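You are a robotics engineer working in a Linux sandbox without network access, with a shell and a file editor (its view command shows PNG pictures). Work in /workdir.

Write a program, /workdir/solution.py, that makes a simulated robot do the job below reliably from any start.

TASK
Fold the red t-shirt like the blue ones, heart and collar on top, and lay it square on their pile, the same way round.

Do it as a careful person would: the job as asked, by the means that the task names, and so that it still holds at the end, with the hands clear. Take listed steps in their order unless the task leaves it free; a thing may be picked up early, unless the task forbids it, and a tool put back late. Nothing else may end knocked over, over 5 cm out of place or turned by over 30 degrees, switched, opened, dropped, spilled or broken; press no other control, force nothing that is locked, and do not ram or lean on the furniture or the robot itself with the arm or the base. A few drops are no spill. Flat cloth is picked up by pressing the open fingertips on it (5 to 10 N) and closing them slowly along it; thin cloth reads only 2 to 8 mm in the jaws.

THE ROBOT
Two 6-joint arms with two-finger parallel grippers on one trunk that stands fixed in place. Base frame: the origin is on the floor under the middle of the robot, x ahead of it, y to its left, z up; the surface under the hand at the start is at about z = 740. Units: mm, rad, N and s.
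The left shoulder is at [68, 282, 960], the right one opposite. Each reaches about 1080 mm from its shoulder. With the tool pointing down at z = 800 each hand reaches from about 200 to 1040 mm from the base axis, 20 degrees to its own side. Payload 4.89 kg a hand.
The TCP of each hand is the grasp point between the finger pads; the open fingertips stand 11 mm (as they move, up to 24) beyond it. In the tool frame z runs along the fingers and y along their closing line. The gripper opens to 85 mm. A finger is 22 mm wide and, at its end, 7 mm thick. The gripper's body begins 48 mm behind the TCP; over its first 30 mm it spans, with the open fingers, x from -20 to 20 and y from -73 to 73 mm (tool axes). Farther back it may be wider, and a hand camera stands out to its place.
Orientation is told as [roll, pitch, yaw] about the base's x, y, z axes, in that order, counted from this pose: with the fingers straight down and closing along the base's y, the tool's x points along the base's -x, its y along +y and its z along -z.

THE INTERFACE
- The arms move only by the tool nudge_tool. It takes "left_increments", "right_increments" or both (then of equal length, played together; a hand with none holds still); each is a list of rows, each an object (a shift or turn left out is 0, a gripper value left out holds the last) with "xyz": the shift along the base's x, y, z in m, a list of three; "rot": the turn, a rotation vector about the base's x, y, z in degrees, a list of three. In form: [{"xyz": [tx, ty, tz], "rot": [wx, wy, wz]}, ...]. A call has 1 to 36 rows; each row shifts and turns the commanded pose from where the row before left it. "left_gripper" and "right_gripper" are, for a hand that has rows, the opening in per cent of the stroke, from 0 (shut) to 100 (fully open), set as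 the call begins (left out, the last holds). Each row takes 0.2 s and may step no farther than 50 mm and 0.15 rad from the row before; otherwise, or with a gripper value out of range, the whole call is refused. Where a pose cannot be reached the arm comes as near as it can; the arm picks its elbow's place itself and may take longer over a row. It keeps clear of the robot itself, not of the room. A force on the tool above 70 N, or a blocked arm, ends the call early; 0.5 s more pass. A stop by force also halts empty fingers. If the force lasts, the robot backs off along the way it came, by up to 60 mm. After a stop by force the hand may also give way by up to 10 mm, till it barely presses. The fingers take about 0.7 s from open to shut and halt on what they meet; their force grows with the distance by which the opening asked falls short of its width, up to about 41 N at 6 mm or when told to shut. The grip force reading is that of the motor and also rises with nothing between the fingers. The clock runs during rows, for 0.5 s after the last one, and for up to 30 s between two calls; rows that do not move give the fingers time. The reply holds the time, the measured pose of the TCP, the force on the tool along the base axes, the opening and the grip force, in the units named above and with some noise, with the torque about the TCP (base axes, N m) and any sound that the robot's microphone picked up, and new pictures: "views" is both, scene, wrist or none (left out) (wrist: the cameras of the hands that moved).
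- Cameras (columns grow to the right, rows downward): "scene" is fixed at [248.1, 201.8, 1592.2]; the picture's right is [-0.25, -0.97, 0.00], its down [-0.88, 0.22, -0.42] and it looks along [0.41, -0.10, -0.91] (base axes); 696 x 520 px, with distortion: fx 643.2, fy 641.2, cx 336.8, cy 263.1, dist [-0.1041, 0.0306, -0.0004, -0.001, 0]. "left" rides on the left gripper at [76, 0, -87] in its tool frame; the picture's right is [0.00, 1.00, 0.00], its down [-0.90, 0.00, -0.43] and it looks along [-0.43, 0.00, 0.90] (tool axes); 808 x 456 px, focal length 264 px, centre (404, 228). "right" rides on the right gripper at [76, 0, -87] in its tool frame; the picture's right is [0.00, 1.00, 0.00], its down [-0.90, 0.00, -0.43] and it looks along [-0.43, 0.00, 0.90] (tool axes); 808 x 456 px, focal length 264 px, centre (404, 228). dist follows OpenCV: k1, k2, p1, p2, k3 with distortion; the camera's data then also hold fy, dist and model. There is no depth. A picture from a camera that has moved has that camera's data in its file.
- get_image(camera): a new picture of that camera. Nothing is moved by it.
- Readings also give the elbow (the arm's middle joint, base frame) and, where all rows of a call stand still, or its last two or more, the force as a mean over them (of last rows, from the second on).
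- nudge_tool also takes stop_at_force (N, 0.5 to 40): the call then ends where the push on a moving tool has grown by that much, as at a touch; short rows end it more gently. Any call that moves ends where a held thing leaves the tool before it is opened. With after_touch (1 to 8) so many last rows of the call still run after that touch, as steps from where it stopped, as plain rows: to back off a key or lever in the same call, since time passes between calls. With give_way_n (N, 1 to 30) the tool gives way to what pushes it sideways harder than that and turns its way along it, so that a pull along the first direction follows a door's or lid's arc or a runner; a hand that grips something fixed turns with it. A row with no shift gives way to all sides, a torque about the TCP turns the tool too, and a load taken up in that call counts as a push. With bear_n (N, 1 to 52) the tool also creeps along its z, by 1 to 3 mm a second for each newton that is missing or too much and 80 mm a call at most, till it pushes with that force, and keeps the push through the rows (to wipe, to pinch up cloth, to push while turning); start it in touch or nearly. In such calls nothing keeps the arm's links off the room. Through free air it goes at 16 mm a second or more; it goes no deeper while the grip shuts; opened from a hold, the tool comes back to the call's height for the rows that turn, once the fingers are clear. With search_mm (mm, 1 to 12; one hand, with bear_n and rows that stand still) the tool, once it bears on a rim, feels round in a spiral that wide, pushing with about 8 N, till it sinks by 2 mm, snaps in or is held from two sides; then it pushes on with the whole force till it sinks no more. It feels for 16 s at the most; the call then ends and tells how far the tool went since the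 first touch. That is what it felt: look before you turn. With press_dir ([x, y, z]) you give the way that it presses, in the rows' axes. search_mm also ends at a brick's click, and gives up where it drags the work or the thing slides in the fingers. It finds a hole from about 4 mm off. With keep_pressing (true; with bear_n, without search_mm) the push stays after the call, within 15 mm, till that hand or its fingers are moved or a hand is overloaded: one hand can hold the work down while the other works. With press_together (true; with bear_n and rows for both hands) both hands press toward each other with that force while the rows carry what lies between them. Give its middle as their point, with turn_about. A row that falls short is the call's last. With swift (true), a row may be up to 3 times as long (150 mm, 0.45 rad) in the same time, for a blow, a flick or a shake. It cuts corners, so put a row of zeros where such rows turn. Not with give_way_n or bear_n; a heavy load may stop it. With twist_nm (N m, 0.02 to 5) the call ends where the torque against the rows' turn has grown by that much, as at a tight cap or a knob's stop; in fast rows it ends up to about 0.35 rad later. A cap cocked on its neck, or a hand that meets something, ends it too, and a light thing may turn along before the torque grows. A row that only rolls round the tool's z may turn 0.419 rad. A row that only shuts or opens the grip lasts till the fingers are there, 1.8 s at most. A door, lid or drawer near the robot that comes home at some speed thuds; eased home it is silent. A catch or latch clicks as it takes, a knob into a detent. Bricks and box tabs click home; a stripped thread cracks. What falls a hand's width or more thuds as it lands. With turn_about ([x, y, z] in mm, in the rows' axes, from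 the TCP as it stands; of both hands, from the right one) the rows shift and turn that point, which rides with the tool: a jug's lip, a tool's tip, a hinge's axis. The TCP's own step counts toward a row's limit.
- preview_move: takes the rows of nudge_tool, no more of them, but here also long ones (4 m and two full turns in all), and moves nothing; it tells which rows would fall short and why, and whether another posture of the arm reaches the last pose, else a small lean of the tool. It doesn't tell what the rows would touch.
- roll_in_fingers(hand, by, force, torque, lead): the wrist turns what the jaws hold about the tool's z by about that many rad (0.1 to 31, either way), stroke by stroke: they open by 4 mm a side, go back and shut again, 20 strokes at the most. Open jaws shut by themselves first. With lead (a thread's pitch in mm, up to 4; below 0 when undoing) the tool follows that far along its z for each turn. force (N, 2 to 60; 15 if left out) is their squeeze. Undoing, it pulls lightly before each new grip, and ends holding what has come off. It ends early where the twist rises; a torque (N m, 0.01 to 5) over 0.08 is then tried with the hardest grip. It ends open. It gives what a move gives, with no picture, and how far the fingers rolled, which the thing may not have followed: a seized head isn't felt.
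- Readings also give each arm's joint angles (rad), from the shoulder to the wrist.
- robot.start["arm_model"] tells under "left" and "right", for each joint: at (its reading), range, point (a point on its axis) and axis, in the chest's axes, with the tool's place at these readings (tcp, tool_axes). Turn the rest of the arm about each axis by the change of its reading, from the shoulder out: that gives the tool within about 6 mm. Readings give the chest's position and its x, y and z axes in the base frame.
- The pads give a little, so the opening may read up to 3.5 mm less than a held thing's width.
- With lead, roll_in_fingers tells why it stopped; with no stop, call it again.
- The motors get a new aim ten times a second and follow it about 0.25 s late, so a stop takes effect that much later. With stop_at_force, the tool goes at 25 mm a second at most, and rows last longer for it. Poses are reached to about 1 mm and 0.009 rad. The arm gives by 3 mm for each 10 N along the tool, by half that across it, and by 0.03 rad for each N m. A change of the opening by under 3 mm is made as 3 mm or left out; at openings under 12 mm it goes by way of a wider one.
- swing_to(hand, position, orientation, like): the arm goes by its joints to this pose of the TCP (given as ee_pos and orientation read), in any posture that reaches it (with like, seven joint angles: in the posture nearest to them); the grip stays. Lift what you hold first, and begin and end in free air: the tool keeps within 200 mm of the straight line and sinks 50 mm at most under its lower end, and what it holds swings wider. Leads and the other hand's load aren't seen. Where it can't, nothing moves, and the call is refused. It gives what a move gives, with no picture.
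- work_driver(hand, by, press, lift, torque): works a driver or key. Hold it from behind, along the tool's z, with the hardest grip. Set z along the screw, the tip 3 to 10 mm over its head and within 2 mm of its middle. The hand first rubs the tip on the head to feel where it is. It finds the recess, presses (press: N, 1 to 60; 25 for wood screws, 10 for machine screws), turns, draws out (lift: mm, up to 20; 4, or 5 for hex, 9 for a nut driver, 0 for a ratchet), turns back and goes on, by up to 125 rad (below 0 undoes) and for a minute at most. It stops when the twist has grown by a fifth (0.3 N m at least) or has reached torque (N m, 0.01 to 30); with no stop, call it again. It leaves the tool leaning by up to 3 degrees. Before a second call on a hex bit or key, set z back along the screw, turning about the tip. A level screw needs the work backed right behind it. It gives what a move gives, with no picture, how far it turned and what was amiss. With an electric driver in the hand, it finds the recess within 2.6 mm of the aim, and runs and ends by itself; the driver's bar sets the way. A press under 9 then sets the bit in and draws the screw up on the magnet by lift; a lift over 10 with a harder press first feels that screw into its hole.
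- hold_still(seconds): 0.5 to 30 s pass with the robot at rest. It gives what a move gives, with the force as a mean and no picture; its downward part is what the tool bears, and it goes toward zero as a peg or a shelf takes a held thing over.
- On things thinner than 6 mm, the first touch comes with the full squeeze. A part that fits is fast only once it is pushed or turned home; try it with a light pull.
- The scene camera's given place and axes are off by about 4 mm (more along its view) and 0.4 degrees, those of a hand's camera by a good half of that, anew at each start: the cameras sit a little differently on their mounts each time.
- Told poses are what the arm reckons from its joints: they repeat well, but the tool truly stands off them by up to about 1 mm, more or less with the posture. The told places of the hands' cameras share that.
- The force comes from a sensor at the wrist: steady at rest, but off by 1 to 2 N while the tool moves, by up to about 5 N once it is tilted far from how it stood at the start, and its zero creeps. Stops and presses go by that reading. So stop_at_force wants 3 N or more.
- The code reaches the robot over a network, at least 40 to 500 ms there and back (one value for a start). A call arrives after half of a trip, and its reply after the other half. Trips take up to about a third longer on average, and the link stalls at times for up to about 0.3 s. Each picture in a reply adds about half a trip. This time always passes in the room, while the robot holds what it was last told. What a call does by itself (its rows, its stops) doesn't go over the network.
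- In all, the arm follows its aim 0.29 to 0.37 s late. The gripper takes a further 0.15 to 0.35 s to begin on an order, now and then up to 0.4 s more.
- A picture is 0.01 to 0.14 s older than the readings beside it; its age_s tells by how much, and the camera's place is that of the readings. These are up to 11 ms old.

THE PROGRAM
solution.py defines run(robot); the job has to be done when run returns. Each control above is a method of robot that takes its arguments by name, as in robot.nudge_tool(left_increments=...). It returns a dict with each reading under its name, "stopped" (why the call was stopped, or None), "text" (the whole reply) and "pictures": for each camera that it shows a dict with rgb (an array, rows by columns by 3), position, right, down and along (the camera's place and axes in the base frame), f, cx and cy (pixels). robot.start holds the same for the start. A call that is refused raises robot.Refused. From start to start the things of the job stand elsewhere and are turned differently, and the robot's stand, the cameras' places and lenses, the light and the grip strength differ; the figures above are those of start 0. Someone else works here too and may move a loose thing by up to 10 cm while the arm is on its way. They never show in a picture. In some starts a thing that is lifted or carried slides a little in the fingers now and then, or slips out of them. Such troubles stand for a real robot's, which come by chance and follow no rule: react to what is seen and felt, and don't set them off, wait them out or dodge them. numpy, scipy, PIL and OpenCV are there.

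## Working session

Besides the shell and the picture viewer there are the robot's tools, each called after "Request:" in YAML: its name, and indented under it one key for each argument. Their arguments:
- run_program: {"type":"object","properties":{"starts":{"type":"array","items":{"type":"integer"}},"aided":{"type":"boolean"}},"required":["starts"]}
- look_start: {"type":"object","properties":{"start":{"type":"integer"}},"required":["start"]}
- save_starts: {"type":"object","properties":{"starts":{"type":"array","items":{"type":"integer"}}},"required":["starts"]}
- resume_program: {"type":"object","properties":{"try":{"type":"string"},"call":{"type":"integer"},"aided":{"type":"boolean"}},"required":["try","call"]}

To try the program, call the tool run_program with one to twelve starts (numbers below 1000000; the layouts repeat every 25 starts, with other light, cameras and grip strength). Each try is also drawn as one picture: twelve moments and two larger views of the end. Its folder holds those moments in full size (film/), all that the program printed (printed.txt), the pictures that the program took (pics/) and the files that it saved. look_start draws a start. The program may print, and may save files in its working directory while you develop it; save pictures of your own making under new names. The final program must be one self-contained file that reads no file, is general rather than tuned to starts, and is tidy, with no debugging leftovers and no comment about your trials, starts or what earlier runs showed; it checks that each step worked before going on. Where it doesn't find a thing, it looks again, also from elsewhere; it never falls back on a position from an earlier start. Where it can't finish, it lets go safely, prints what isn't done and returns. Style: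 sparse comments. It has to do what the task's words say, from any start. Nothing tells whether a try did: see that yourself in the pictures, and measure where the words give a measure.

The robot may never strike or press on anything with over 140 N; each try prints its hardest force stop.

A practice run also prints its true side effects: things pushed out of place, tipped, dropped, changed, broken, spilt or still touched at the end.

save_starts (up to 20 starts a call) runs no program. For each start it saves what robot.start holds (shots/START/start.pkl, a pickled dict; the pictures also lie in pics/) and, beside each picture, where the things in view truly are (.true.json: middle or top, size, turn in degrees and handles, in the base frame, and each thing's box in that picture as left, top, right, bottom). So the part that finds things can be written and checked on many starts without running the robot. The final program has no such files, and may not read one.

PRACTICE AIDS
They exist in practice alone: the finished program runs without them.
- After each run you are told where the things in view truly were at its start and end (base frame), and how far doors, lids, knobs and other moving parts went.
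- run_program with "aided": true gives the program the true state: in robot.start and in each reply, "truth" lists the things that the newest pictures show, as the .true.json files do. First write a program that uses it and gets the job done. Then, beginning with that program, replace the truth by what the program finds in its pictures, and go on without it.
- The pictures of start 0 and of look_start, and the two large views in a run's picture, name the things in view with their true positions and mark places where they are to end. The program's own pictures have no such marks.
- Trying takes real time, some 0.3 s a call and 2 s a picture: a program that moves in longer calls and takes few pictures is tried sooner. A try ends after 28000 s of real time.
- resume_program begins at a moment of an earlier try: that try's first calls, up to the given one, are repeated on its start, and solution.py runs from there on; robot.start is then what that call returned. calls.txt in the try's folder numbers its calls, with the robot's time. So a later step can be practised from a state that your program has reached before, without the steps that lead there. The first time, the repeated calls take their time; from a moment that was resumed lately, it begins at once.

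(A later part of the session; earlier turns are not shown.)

View /workdir/view/m0.jpg

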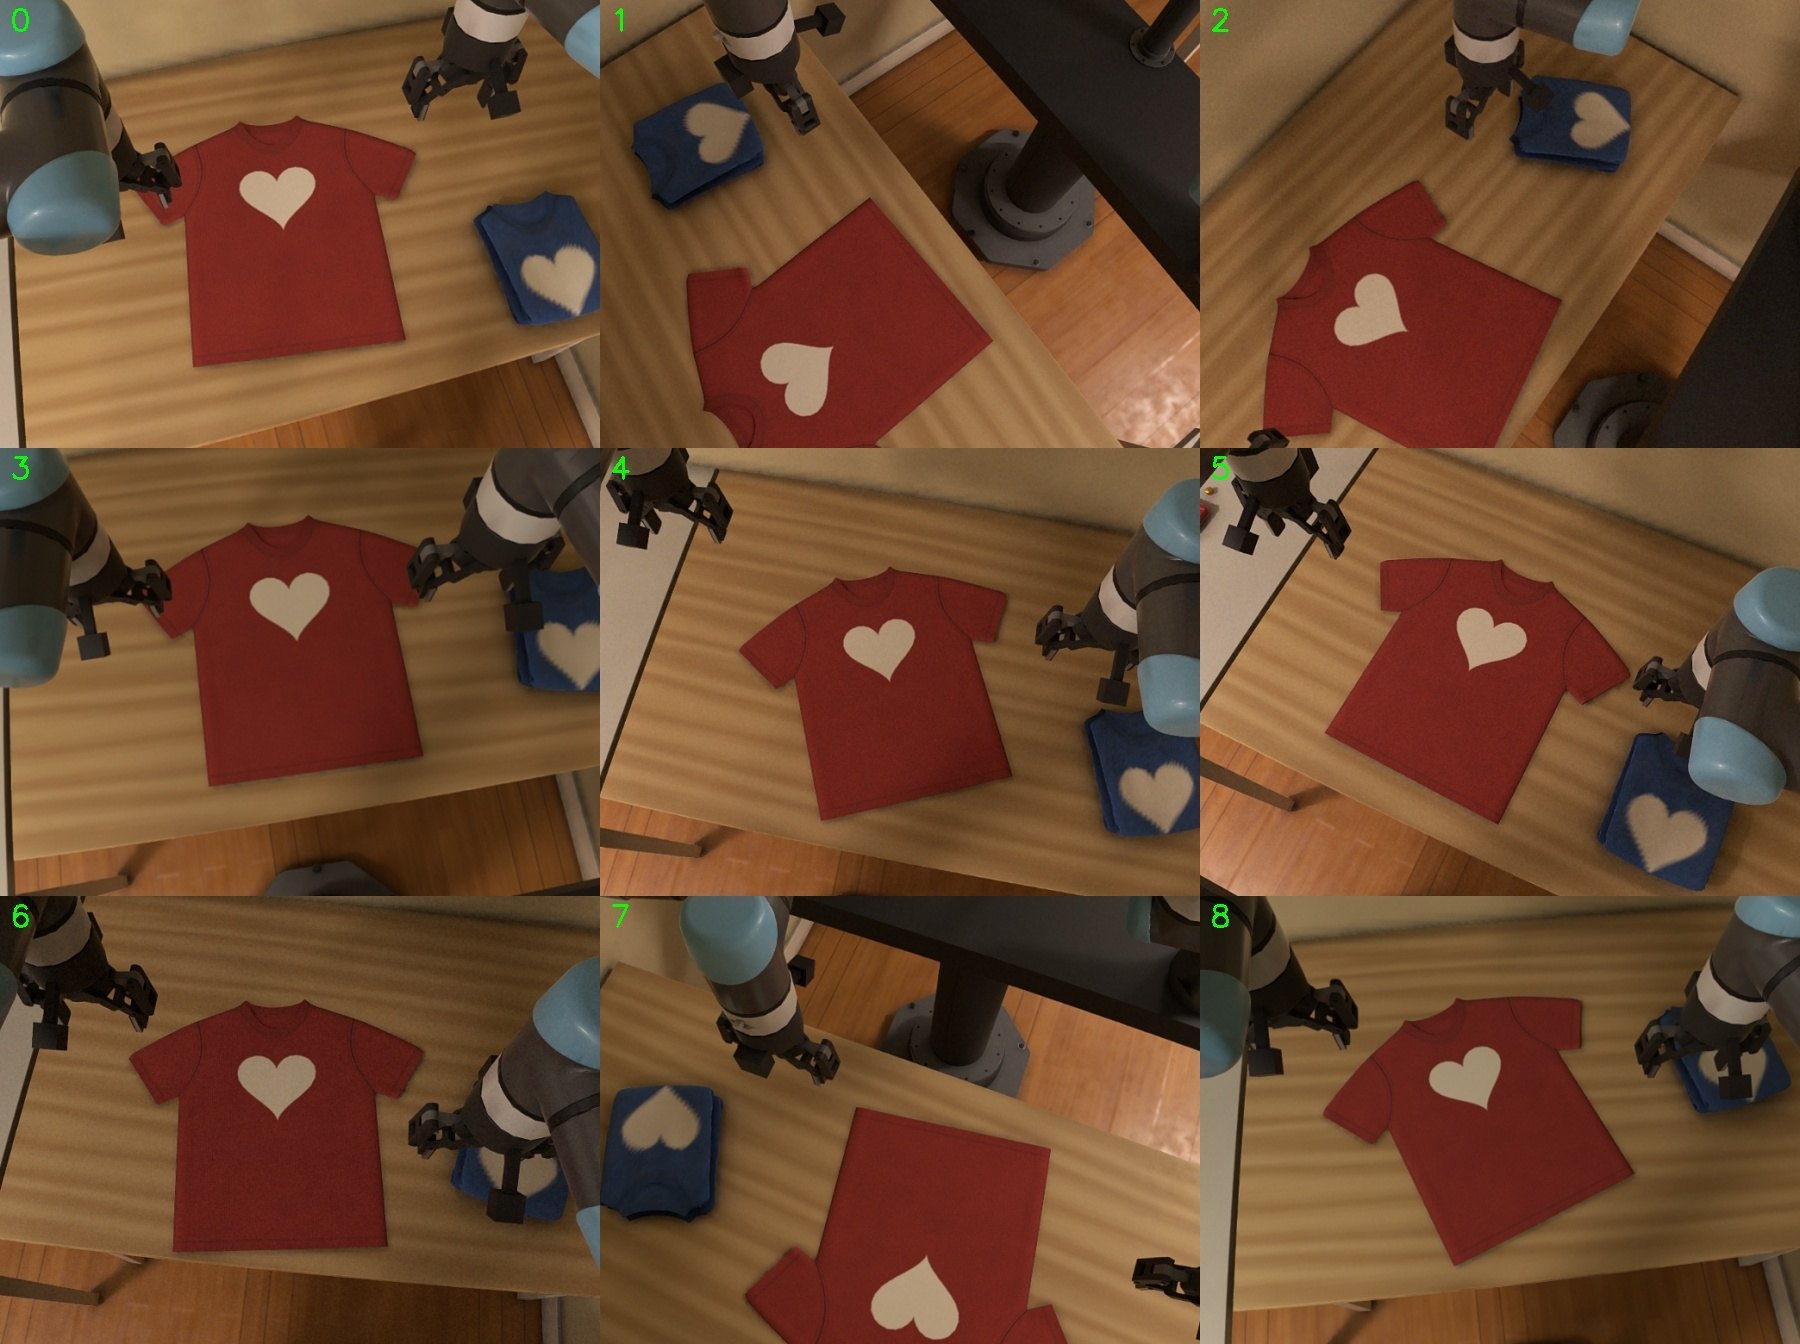

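View /workdir/view/m1.jpg

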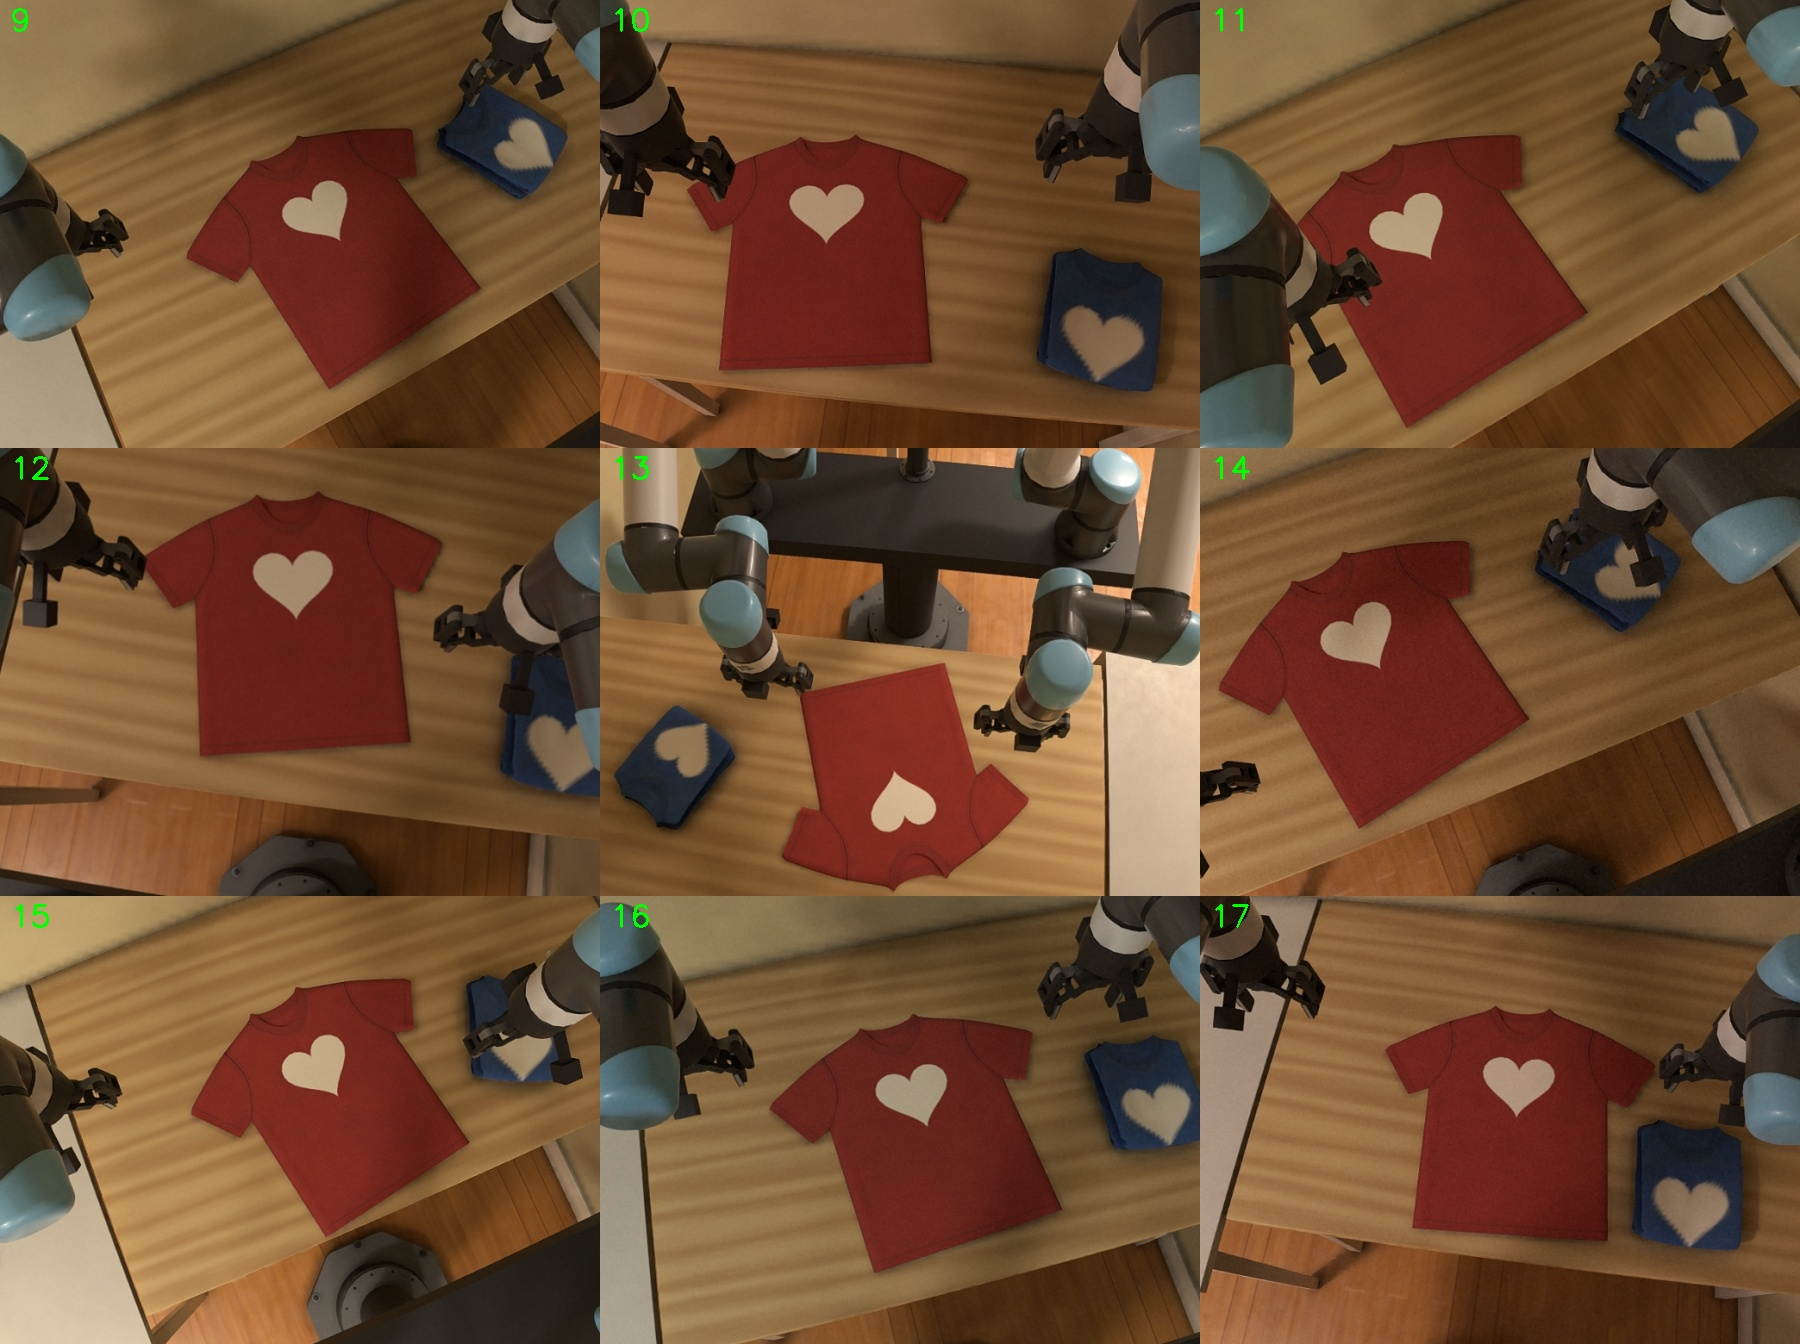

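View /workdir/view/m2.jpg

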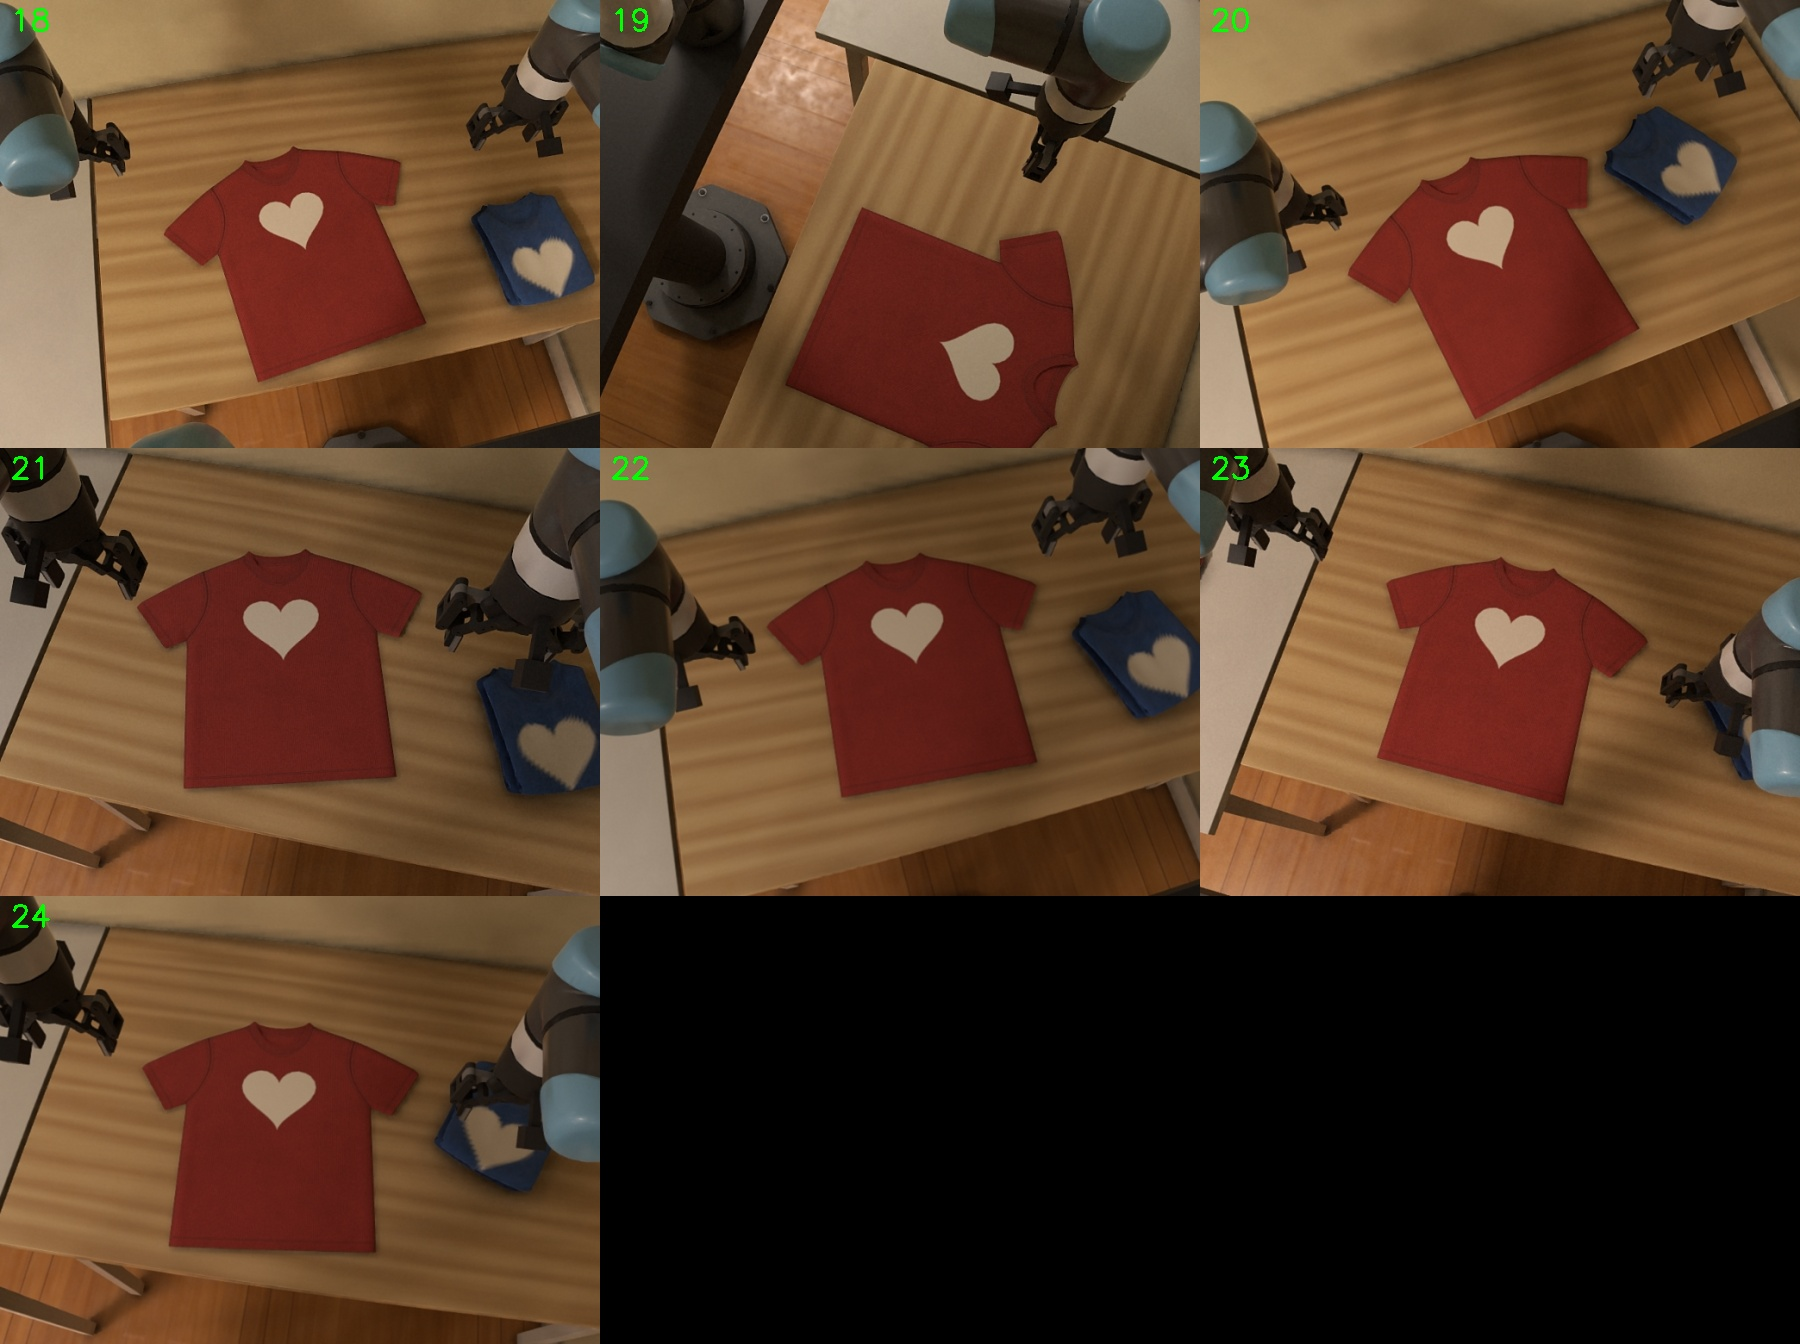

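```bash
cd /workdir; cat > dev/geo.py <<'E'
import cv2,numpy as np,json,pickle
def project(p,P):
    d=np.asarray(P,float)-np.asarray(p['position'])
    x=d@np.asarray(p['right']);y=d@np.asarray(p['down']);z=d@np.asarray(p['along'])
    z=np.where(z>1,z,np.nan)
    x=x/z;y=y/z
    if p.get('dist') is not None:
        k1,k2,p1,p2,k3=p['dist'];r2=x*x+y*y
        g=1+k1*r2+k2*r2*r2+k3*r2**3
        x,y=x*g+2*p1*x*y+p2*(r2+2*x*x),y*g+p1*(r2+2*y*y)+2*p2*x*y
    return np.stack([p['cx']+p['f']*x,p['cy']+p.get('fy',p['f'])*y],-1)
def ortho(p,c,ang,z,hu,hv,res=1.0):
    u=np.arange(hu,-hu,-res);v=np.arange(hv,-hv,-res)
    U,V=np.meshgrid(u,v,indexing='ij')
    P=np.stack([c[0]+U*np.cos(ang)-V*np.sin(ang),c[1]+U*np.sin(ang)+V*np.cos(ang),U*0+z],-1)
    q=np.nan_to_num(project(p,P),nan=-10).astype(np.float32)
    return cv2.remap(p['rgb'],q[...,0],q[...,1],cv2.INTER_CUBIC)
def load(path):
    p=json.load(open(path[:-4]+'.json'));p['rgb']=cv2.imread(path)[...,::-1].copy();return p
def grid(im,hu,hv,res,step=50):
    im=im.copy()
    for u in range(-int(hu//step)*step,int(hu)+1,step):
        r=int((hu-u)/res);cv2.line(im,(0,r),(im.shape[1],r),(0,255,255) if u==0 else (90,140,90),1);cv2.putText(im,str(u),(2,r-2),0,.35,(255,255,255),1)
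    for v in range(-int(hv//step)*step,int(hv)+1,step):
        r=int((hv-v)/res);cv2.line(im,(r,0),(r,im.shape[0]),(0,255,255) if v==0 else (90,140,90),1);cv2.putText(im,str(v),(r+2,10),0,.35,(255,255,255),1)
    return im
E
cat > dev/t1.py <<'E'
import sys;sys.path.insert(0,'dev')
from geo import *
s=pickle.load(open('shots/18/start.pkl','rb'))
T=json.load(open('shots/18/pics/000_scene.true.json'))['things']
t=T[0];oc=np.array(t['own_corners']);hem=(oc[0]+oc[1])/2;n=np.array(t['neck']);ang=np.arctan2(*(n-hem)[1::-1])
print(np.linalg.norm(n-hem),np.linalg.norm(np.array(t['centre'])-hem),np.linalg.norm(oc[0]-oc[1]),np.linalg.norm(oc[2]-oc[3]))
c=hem[:2]+225*np.array([np.cos(ang),np.sin(ang)])
a=grid(ortho(s['pictures']['scene'],c,ang,743,280,280,.7),280,280,.7)
t=T[1]
b=grid(ortho(s['pictures']['scene'],t['centre'],np.radians(t['yaw']+90),780,160,160,.4),160,160,.4)
cv2.imwrite('view/a.png',np.hstack([a,b])[...,::-1])
ims=[]
for k in [13,18,9,17]:
    s=pickle.load(open(f'shots/{k}/start.pkl','rb'))
    ims.append(grid(ortho(s['pictures']['scene'],[700,0],0,740,600,900,2),600,900,2,100))
cv2.imwrite('view/b.jpg',np.vstack([np.hstack(ims[:2]),np.hstack(ims[2:])])[...,::-1])
E
python3 dev/t1.py
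```

```text
433.8939962709786 231.08872754853275 332.9204109092742 504.4690277906068
```

View /workdir/view/a.png

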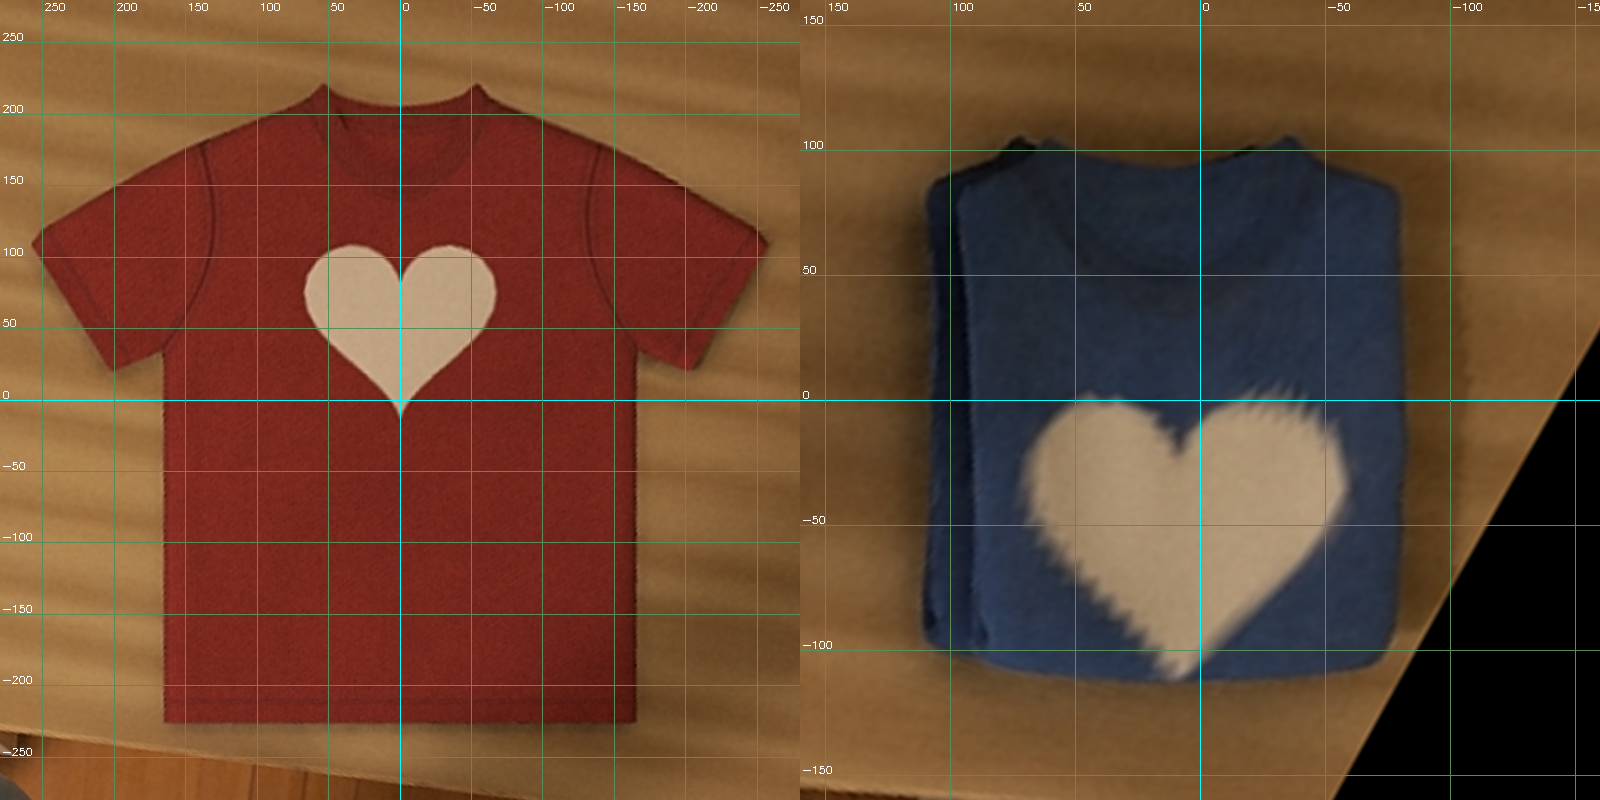

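View /workdir/view/b.jpg

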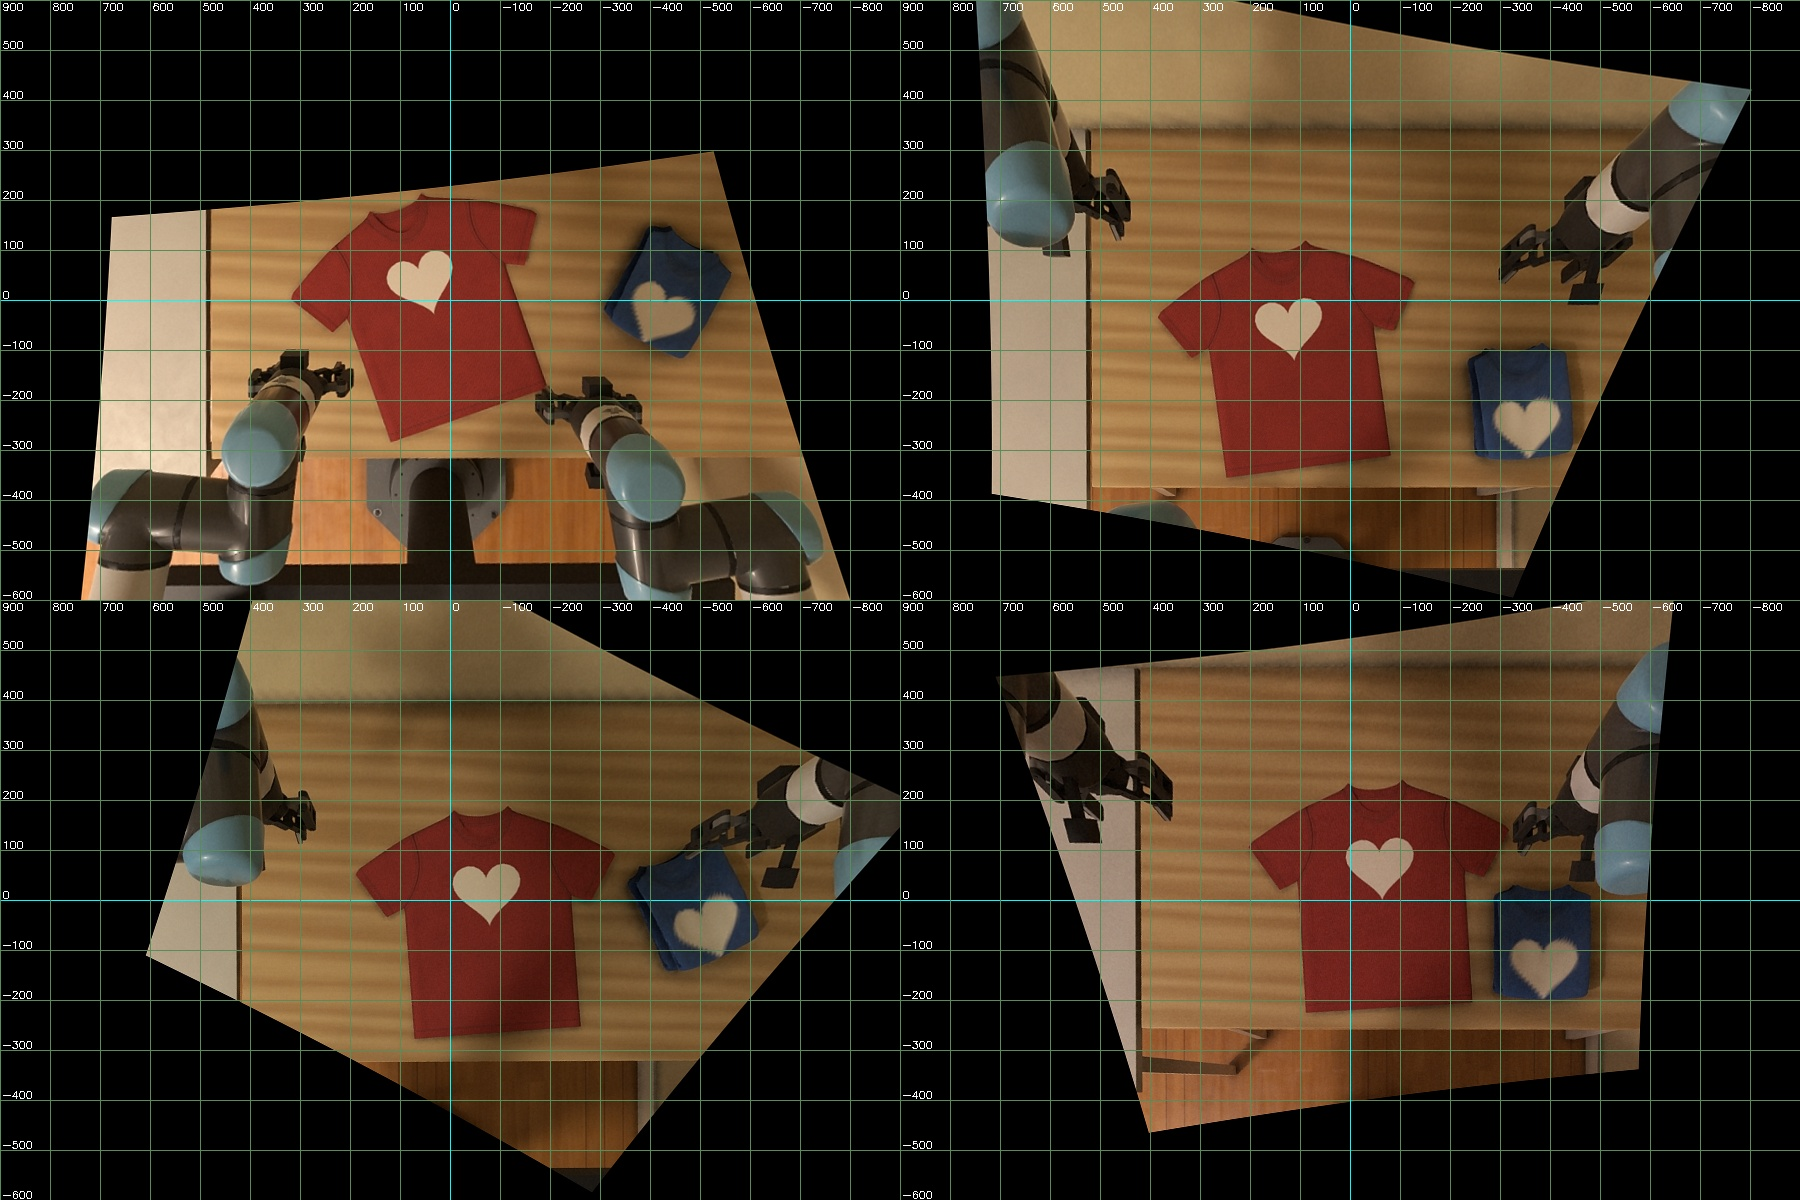

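```bash
cd /workdir; cat > dev/lib.py <<'E'
import numpy as np, cv2, time, json
from scipy.spatial.transform import Rotation as Rot
H=('left','right')
def rot(yaw=0,roll=0,pitch=0):
    return Rot.from_euler('xyz',[roll,pitch,yaw])
class Bot:
    def __init__(s,robot):
        s.r=robot; s.last=dict(robot.start); s.t0=time.time(); s.truth=robot.start.get('truth')
    def pos(s,h): return np.array(s.last[h+'_ee_pos'],float)
    def ori(s,h): return Rot.from_euler('xyz',s.last[h+'_orientation'])
    def call(s,tag='',**k):
        r=s.r.nudge_tool(**k); s.last.update(r)
        if r.get('truth'): s.truth=r['truth']
        s.log(tag,r); return r
    def log(s,tag,r):
        print(f"[{tag}] t={r['t']} real={time.time()-s.t0:.0f} stop={r['stopped']}",*[f"\n     {h[0]} {s.last[h+'_ee_pos']} o{s.last[h+'_orientation']} F{s.last[h+'_contact_force']} w{s.last[h+'_grip_width']} f{s.last[h+'_finger_force']}" for h in H])
    def path(s,way,step=40,turn=.13,n=None,grip=None,tag='',rest=0,**k):
        """way: hand -> list of (pos, Rot)"""
        hs=list(way); cur={h:(s.pos(h),s.ori(h)) for h in hs}; rows={h:[] for h in hs}
        for i in range(len(way[hs[0]])):
            d={h:(np.asarray(way[h][i][0],float)-cur[h][0],(way[h][i][1]*cur[h][1].inv()).as_rotvec()) for h in hs}
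            m=n or max(1,int(np.ceil(max(max(np.linalg.norm(a)/step,np.linalg.norm(b)/turn) for a,b in d.values()))))
            for h in hs:
                rows[h]+=[{'xyz':(d[h][0]/m/1000).tolist(),'rot':np.degrees(d[h][1]/m).tolist()}]*m
                cur[h]=(np.asarray(way[h][i][0],float),way[h][i][1])
        for h in hs: rows[h]+=[{'xyz':[0,0,0]}]*rest
        N=len(rows[hs[0]]); views=k.pop('views',None)
        for a in range(0,N,36):
            kw={h+'_increments':rows[h][a:a+36] for h in hs}
            if grip is not None and a==0: kw.update({h+'_gripper':grip for h in hs})
            if views and a+36>=N: kw['views']=views
            r=s.call(tag,**kw,**k)
            if r['stopped']: break
        return r
    def go(s,goal,**k): return s.path({h:[g] for h,g in goal.items()},**k)
    def still(s,hs,n=2,grip=None,tag='',**k):
        kw={h+'_increments':[{'xyz':[0,0,0]}]*n for h in hs}
        if grip is not None: kw.update({h+'_gripper':grip for h in hs})
        return s.call(tag,**kw,**k)
def shirt_frame(truth):
    things=truth['things'] if isinstance(truth,dict) else truth
    t=[t for t in things if t['name'].startswith('red')][0]
    oc=np.array(t['own_corners']);hem=(oc[0]+oc[1])/2;n=np.array(t['neck']);ang=np.arctan2(*(n-hem)[1::-1])
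    return hem[:2]+225*np.array([np.cos(ang),np.sin(ang)]),ang
def framer(c,ang):
    def W(u,v,z): return np.array([c[0]+u*np.cos(ang)-v*np.sin(ang),c[1]+u*np.sin(ang)+v*np.cos(ang),z])
    return W
E
cat > dev/e1.py <<'E'
def run(robot):
    b=Bot(robot)
    print(b.truth)
    c,ang=shirt_frame(b.truth); W=framer(c,ang); R=rot(ang)
    U={'left':180,'right':-208}; v=92
    b.go({'left':(W(U['left'],v,900),R)},grip=45,tag='far')
    b.go({'right':(W(U['right'],v,900),R)},grip=45,tag='near')
    r=b.go({h:(W(U[h],v,775),R) for h in H},tag='above',views='both',rest=2)
    r=b.still(H,6,bear_n=7,tag='bear'); print(r['text'])
    r=b.still(H,6,bear_n=7,tag='bear',views='wrist')
    r=b.still(H,8,grip=0,bear_n=7,tag='close',views='both'); print(r['text'])
    r=b.go({h:(W(U[h],v-30,800),R) for h in H},step=15,tag='lift',views='both',rest=2)
    r=b.go({h:(W(U[h],v-170,950),R) for h in H},step=20,tag='lift',views='both',rest=4)
    r=b.go({h:(W(U[h],v-70,840),R) for h in H},step=15,tag='down',views='both',rest=2)
    r=b.go({h:(W(U[h],v,770),R) for h in H},step=15,tag='down',views='both',rest=2)
    r=b.still(H,4,grip=25,tag='open')
    r=b.go({h:(W(U[h],v,900),R) for h in H},step=25,tag='up',views='both',rest=2)
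    r=b.go({'left':([600,420,1000],rot()),'right':([600,-350,1000],rot())},tag='away',views='both')
    print(b.truth)
E
cat > mk.sh <<'E'
#!/bin/sh
cat dev/lib.py "$@" > solution.py
E
chmod +x mk.sh; ./mk.sh dev/e1.py
```

```text
(no output)
```

Request:
run_program:
  starts: [18]
  aided: true

```text
start 18: the program ran to its end; ended at 41 s after 13 calls; force stops 0; side effects: none; picture: runs/004_start18/film.png
truly, at the start (base frame, mm): red t-shirt middle [597.0, 115.0, 742.0], its own corners (two of the hem, then the upper outer ends) [[346.0, 249.0, 742.0], [390.0, -81.0, 742.0], [744.0, -120.0, 743.0], [677.0, 380.0, 743.0]], the middle of its top edge [798.0, 142.0, 742.0], 100% lying open; folded blue t-shirt middle [490.0, -332.0, 771.0], turned -85.0 degrees; folded blue t-shirt middle [502.0, -324.0, 750.0], turned -87.0 degrees
truly, at the end (base frame, mm): red t-shirt middle [599.0, 102.0, 745.0], its own corners (two of the hem, then the upper outer ends) [[363.0, 126.0, 742.0], [386.0, -61.0, 742.0], [741.0, -102.0, 742.0], [705.0, 103.0, 741.0]], the middle of its top edge [793.0, 160.0, 742.0], 79% lying open; folded blue t-shirt middle [490.0, -332.0, 771.0], turned -85.0 degrees; folded blue t-shirt middle [502.0, -324.0, 750.0], turned -87.0 degrees; broken wheel middle [538.0, 780.0, 748.0], turned 90.0 degrees
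joint angles: [0.887, 0.714, 0.0, 1.63, 2.353, 1.567, 0.754]
right_elbow: [231.1, -200.2, 1280.9]
left joints allow a turn about the tool's z of: [3.142, -2.793]
right joints allow a turn about the tool's z of: [2.269, -3.665]
chest position: [-0.2, -0.1, 959.9]
chest axes: [[1.0, 0.0, 0.0003], [0.0, 1.0, 0.0001], [-0.0003, -0.0001, 1.0]]
[lift] t=21.0 real=118 stop=None 
     l [760.8, 200.0, 796.7] o[-0.003, -0.002, 0.136] F[0.8, 0.5, 0.1] w3.2 f35.9 
     r [376.3, 147.1, 796.5] o[-0.007, 0.0, 0.132] F[-0.1, 0.1, -0.7] w4.0 f8.8
[lift] t=25.1 real=146 stop=None 
     l [778.5, 60.2, 950.0] o[0.005, -0.004, 0.136] F[0.1, 0.7, -0.3] w3.2 f35.5 
     r [395.2, 8.7, 950.1] o[-0.003, -0.002, 0.142] F[0.2, 0.3, -0.9] w4.0 f9.1
[down] t=28.6 real=169 stop=None 
     l [767.0, 160.2, 840.2] o[-0.003, 0.002, 0.134] F[0.0, 0.0, 0.1] w3.2 f35.5 
     r [381.9, 107.7, 840.5] o[0.004, -0.002, 0.133] F[0.4, -0.7, 0.2] w4.0 f9.3
[down] t=31.4 real=188 stop=None 
     l [757.7, 229.1, 771.4] o[0.002, -0.002, 0.134] F[0.7, -1.5, 3.1] w3.2 f36.2 
     r [372.5, 178.1, 770.5] o[0.0, -0.002, 0.133] F[0.8, -0.4, 3.0] w4.0 f9.2
[open] t=33.7 real=202 stop=None 
     l [757.7, 229.1, 770.6] o[0.002, -0.002, 0.134] F[1.2, 0.3, 0.4] w21.2 f0.0 
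     r [372.5, 177.5, 769.9] o[0.0, -0.002, 0.133] F[0.6, 0.2, 0.7] w21.2 f0.1
[up] t=36.1 real=212 stop=None 
     l [756.7, 229.1, 899.6] o[0.002, -0.002, 0.134] F[0.1, 0.5, -0.3] w21.2 f0.0 
     r [372.1, 177.4, 899.8] o[0.0, -0.002, 0.133] F[0.1, -0.7, -0.2] w21.2 f0.1
[away] t=40.2 real=217 stop=None 
     l [600.4, 419.8, 1000.4] o[-0.002, 0.007, 0.0] F[0.5, 0.3, 0.0] w21.2 f0.0 
     r [600.5, -350.3, 1000.2] o[0.004, 0.009, 0.0] F[-0.1, 0.0, 0.1] w21.2 f0.1
[{'name': 'red t-shirt', 'centre': [599.0, 102.0, 745.0], 'corners': [[357.0, 190.0, 753.0], [386.0, -61.0, 742.0], [741.0, -102.0, 742.0], [772.0, 245.0, 750.0]], 'top_z': 760.0, 'own_corners': [[363.0, 126.0, 742.0], [386.0, -61.0, 742.0], [741.0, -102.0, 742.0], [705.0, 103.0, 741.0]], 'lies_open': 0.79, 'neck': [793.0, 160.0, 742.0]}, {'name': 'folded blue t-shirt', 'centre': [490.0, -332.0, 771.0], 'size': [189.0, 229.0, 21.0], 'yaw': -85.0, 'tilt': 0, 'foot_top_z': [761.0, 782.0]}, {'name': 'folded blue t-shirt', 'centre': [502.0, -324.0, 750.0], 'size': [189.0, 229.0, 21.0], 'yaw': -87.0, 'tilt': 0, 'foot_top_z': [738.0, 762.0]}, {'name': 'broken wheel', 'centre': [538.0, 780.0, 748.0], 'size': [44.0, 44.0, 17.0], 'yaw': 90.0, 'tilt': 0, 'foot_top_z': [740.0, 757.0]}]
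```

```bash
cd /workdir; ls runs/004_start18 runs/004_start18/*/; cat runs/004_start18/calls.txt; head -70 runs/004_start18/printed.txt | cut -c1-300
```

```text
runs/004_start18:
calls.txt
film
film.png
pics
printed.txt
solution.py

runs/004_start18/film/:
00_0s.png
01_5s.png
02_7s.png
03_19s.png
04_21s.png
05_25s.png
06_25s.png
07_29s.png
08_31s.png
09_36s.png
10_40s.png
11_41s.png

runs/004_start18/pics/:
000_left.json
000_left.png
000_right.json
000_right.png
000_scene.json
000_scene.png
004_left.json
004_left.png
004_right.json
004_right.png
004_scene.json
004_scene.png
006_left.json
006_left.png
006_right.json
006_right.png
007_left.json
007_left.png
007_right.json
007_right.png
007_scene.json
007_scene.png
008_left.json
008_left.png
008_right.json
008_right.png
008_scene.json
008_scene.png
009_left.json
009_left.png
009_right.json
009_right.png
009_scene.json
009_scene.png
010_left.json
010_left.png
010_right.json
010_right.png
010_scene.json
010_scene.png
011_left.json
011_left.png
011_right.json
011_right.png
011_scene.json
011_scene.png
013_left.json
013_left.png
013_right.json
013_right.png
013_scene.json
013_scene.png
014_left.json
014_left.png
014_right.json
014_right.png
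014_scene.json
014_scene.png
1 2.2 s nudge_tool
2 5.4 s nudge_tool
3 7.4 s nudge_tool
4 9.6 s nudge_tool
5 11.6 s nudge_tool
6 19.0 s nudge_tool
7 21.0 s nudge_tool
8 25.1 s nudge_tool
9 28.6 s nudge_tool
10 31.4 s nudge_tool
11 33.7 s nudge_tool
12 36.1 s nudge_tool
13 40.2 s nudge_tool
[{'name': 'red t-shirt', 'centre': [597.0, 115.0, 742.0], 'corners': [[346.0, 249.0, 742.0], [390.0, -81.0, 742.0], [744.0, -120.0, 743.0], [677.0, 380.0, 743.0]], 'top_z': 748.0, 'own_corners': [[346.0, 249.0, 742.0], [390.0, -81.0, 742.0], [744.0, -120.0, 743.0], [677.0, 380.0, 743.0]], 'lies_open
[far] t=2.2 real=4 stop=None 
     l [757.3, 229.3, 900.3] o[0.003, 0.0, 0.133] F[0.6, 0.4, 0.8] w38.0 f0.1 
     r [612.8, -215.5, 1001.9] o[0.0, 0.0, 0.0] F[0.2, 0.0, 0.1] w85.2 f0.0
[near] t=5.4 real=10 stop=None 
     l [757.3, 229.4, 900.2] o[0.0, -0.001, 0.133] F[0.8, 0.8, 0.3] w38.0 f0.1 
     r [372.6, 177.8, 899.6] o[0.0, 0.004, 0.133] F[0.6, 0.1, -0.2] w38.7 f0.1
[above] t=7.4 real=14 stop=None 
     l [757.0, 229.6, 774.9] o[0.0, -0.001, 0.133] F[1.2, 1.0, 0.5] w38.0 f0.1 
     r [373.1, 176.7, 775.0] o[0.0, -0.004, 0.133] F[0.3, -0.3, -0.4] w38.7 f0.0
[bear] t=9.6 real=24 stop=None 
     l [757.2, 229.4, 765.5] o[0.0, -0.001, 0.133] F[0.3, 0.7, 4.6] w38.0 f0.1 
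     r [373.3, 177.2, 764.7] o[0.0, -0.005, 0.133] F[-1.1, -1.1, 9.5] w39.3 f0.4
t: 9.6
left_ee_pos: [757.2, 229.4, 765.5]
left_orientation: [0.0, -0.001, 0.133]
left_contact_force: [0.3, 0.7, 4.6]
left_mean force: [0.83, 0.85, 2.4]
left_ft_torque: [-0.07, 0.16, 0.02]
left_grip_width: 38.0
left_finger_force: 0.1
left_joint angles: [0.08, 0.805, 0.0, 1.45, 2.255, 1.571, 0.213]
left_elbow: [364.9, 387.9, 1254.9]
right_ee_pos: [373.3, 177.2, 764.7]
right_orientation: [0.0, -0.005, 0.133]
right_contact_force: [-1.1, -1.1, 9.5]
right_mean force: [-0.28, -0.2, 4.01]
right_ft_torque: [-0.05, 0.02, 0.0]
right_grip_width: 39.3
right_finger_force: 0.4
right_joint angles: [0.888, 0.719, 0.0, 1.625, 2.347, 1.574, 0.756]
right_elbow: [231.0, -198.0, 1279.9]
left joints allow a turn about the tool's z of: [3.142, -2.793]
right joints allow a turn about the tool's z of: [2.269, -3.665]
chest position: [-0.1, -0.1, 959.9]
chest axes: [[1.0, 0.0, 0.0003], [0.0, 1.0, 0.0001], [-0.0003, -0.0001, 1.0]]
[bear] t=11.6 real=41 stop=None 
     l [757.3, 229.4, 765.3] o[0.0, -0.001, 0.131] F[-0.5, 1.2, 6.9] w38.0 f0.3 
     r [373.3, 177.1, 764.8] o[0.0, -0.005, 0.133] F[-0.6, -0.8, 7.6] w39.3 f0.7
[close] t=19.0 real=100 stop=None 
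     l [757.5, 229.2, 766.5] o[-0.001, 0.003, 0.135] F[0.4, 0.8, 6.7] w4.8 f4.8 
     r [373.2, 177.0, 766.5] o[0.009, -0.004, 0.133] F[0.2, 0.7, 8.2] w4.0 f9.0
t: 19.0
left_ee_pos: [757.5, 229.2, 766.5]
left_orientation: [-0.001, 0.003, 0.135]
left_contact_force: [0.4, 0.8, 6.7]
left_mean force: [0.09, 0.62, 6.9]
left_ft_torque: [-0.13, 0.22, 0.0]
left_grip_width: 4.8
left_finger_force: 4.8
left_joint angles: [0.08, 0.805, 0.0, 1.443, 2.244, 1.569, 0.215]
left_elbow: [364.9, 387.9, 1254.9]
right_ee_pos: [373.2, 177.0, 766.5]
right_orientation: [0.009, -0.004, 0.133]
right_contact_force: [0.2, 0.7, 8.2]
right_mean force: [0.43, 0.84, 7.23]
right_ft_torque: [0.02, 0.07, 0.0]
right_grip_width: 4.0
right_finger_force: 9.0
right_joint angles: [0.887, 0.714, 0.0, 1.63, 2.353, 1.567, 0.754]
right_elbow: [231.1, -200.2, 1280.9]
left joints allow a turn about the tool's z of: [3.142, -2.793]
right joints allow a turn about the tool's z of: [2.269, -3.665]
chest position: [-0.2, -0.1, 959.9]
chest axes: [[1.0, 0.0, 0.0003], [0.0, 1.0, 0.0001], [-0.0003, -0.0001, 1.0]]
[lift] t=21.0 real=118 stop=None 
     l [760.8, 200.0, 796.7] o[-0.003, -0.002, 0.136] F[0.8, 0.5, 0.1] w3.2 f35.9 
     r [376.3, 147.1, 796.5] o[-0.007, 0.0, 0.132] F[-0.1, 0.1, -0.7] w4.0 f8.8
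[lift] t=25.1 real=146 stop=None 
     l [778.5, 60.2, 950.0] o[0.005, -0.004, 0.136] F[0.1, 0.7, -0.3] w3.2 f35.5 
```

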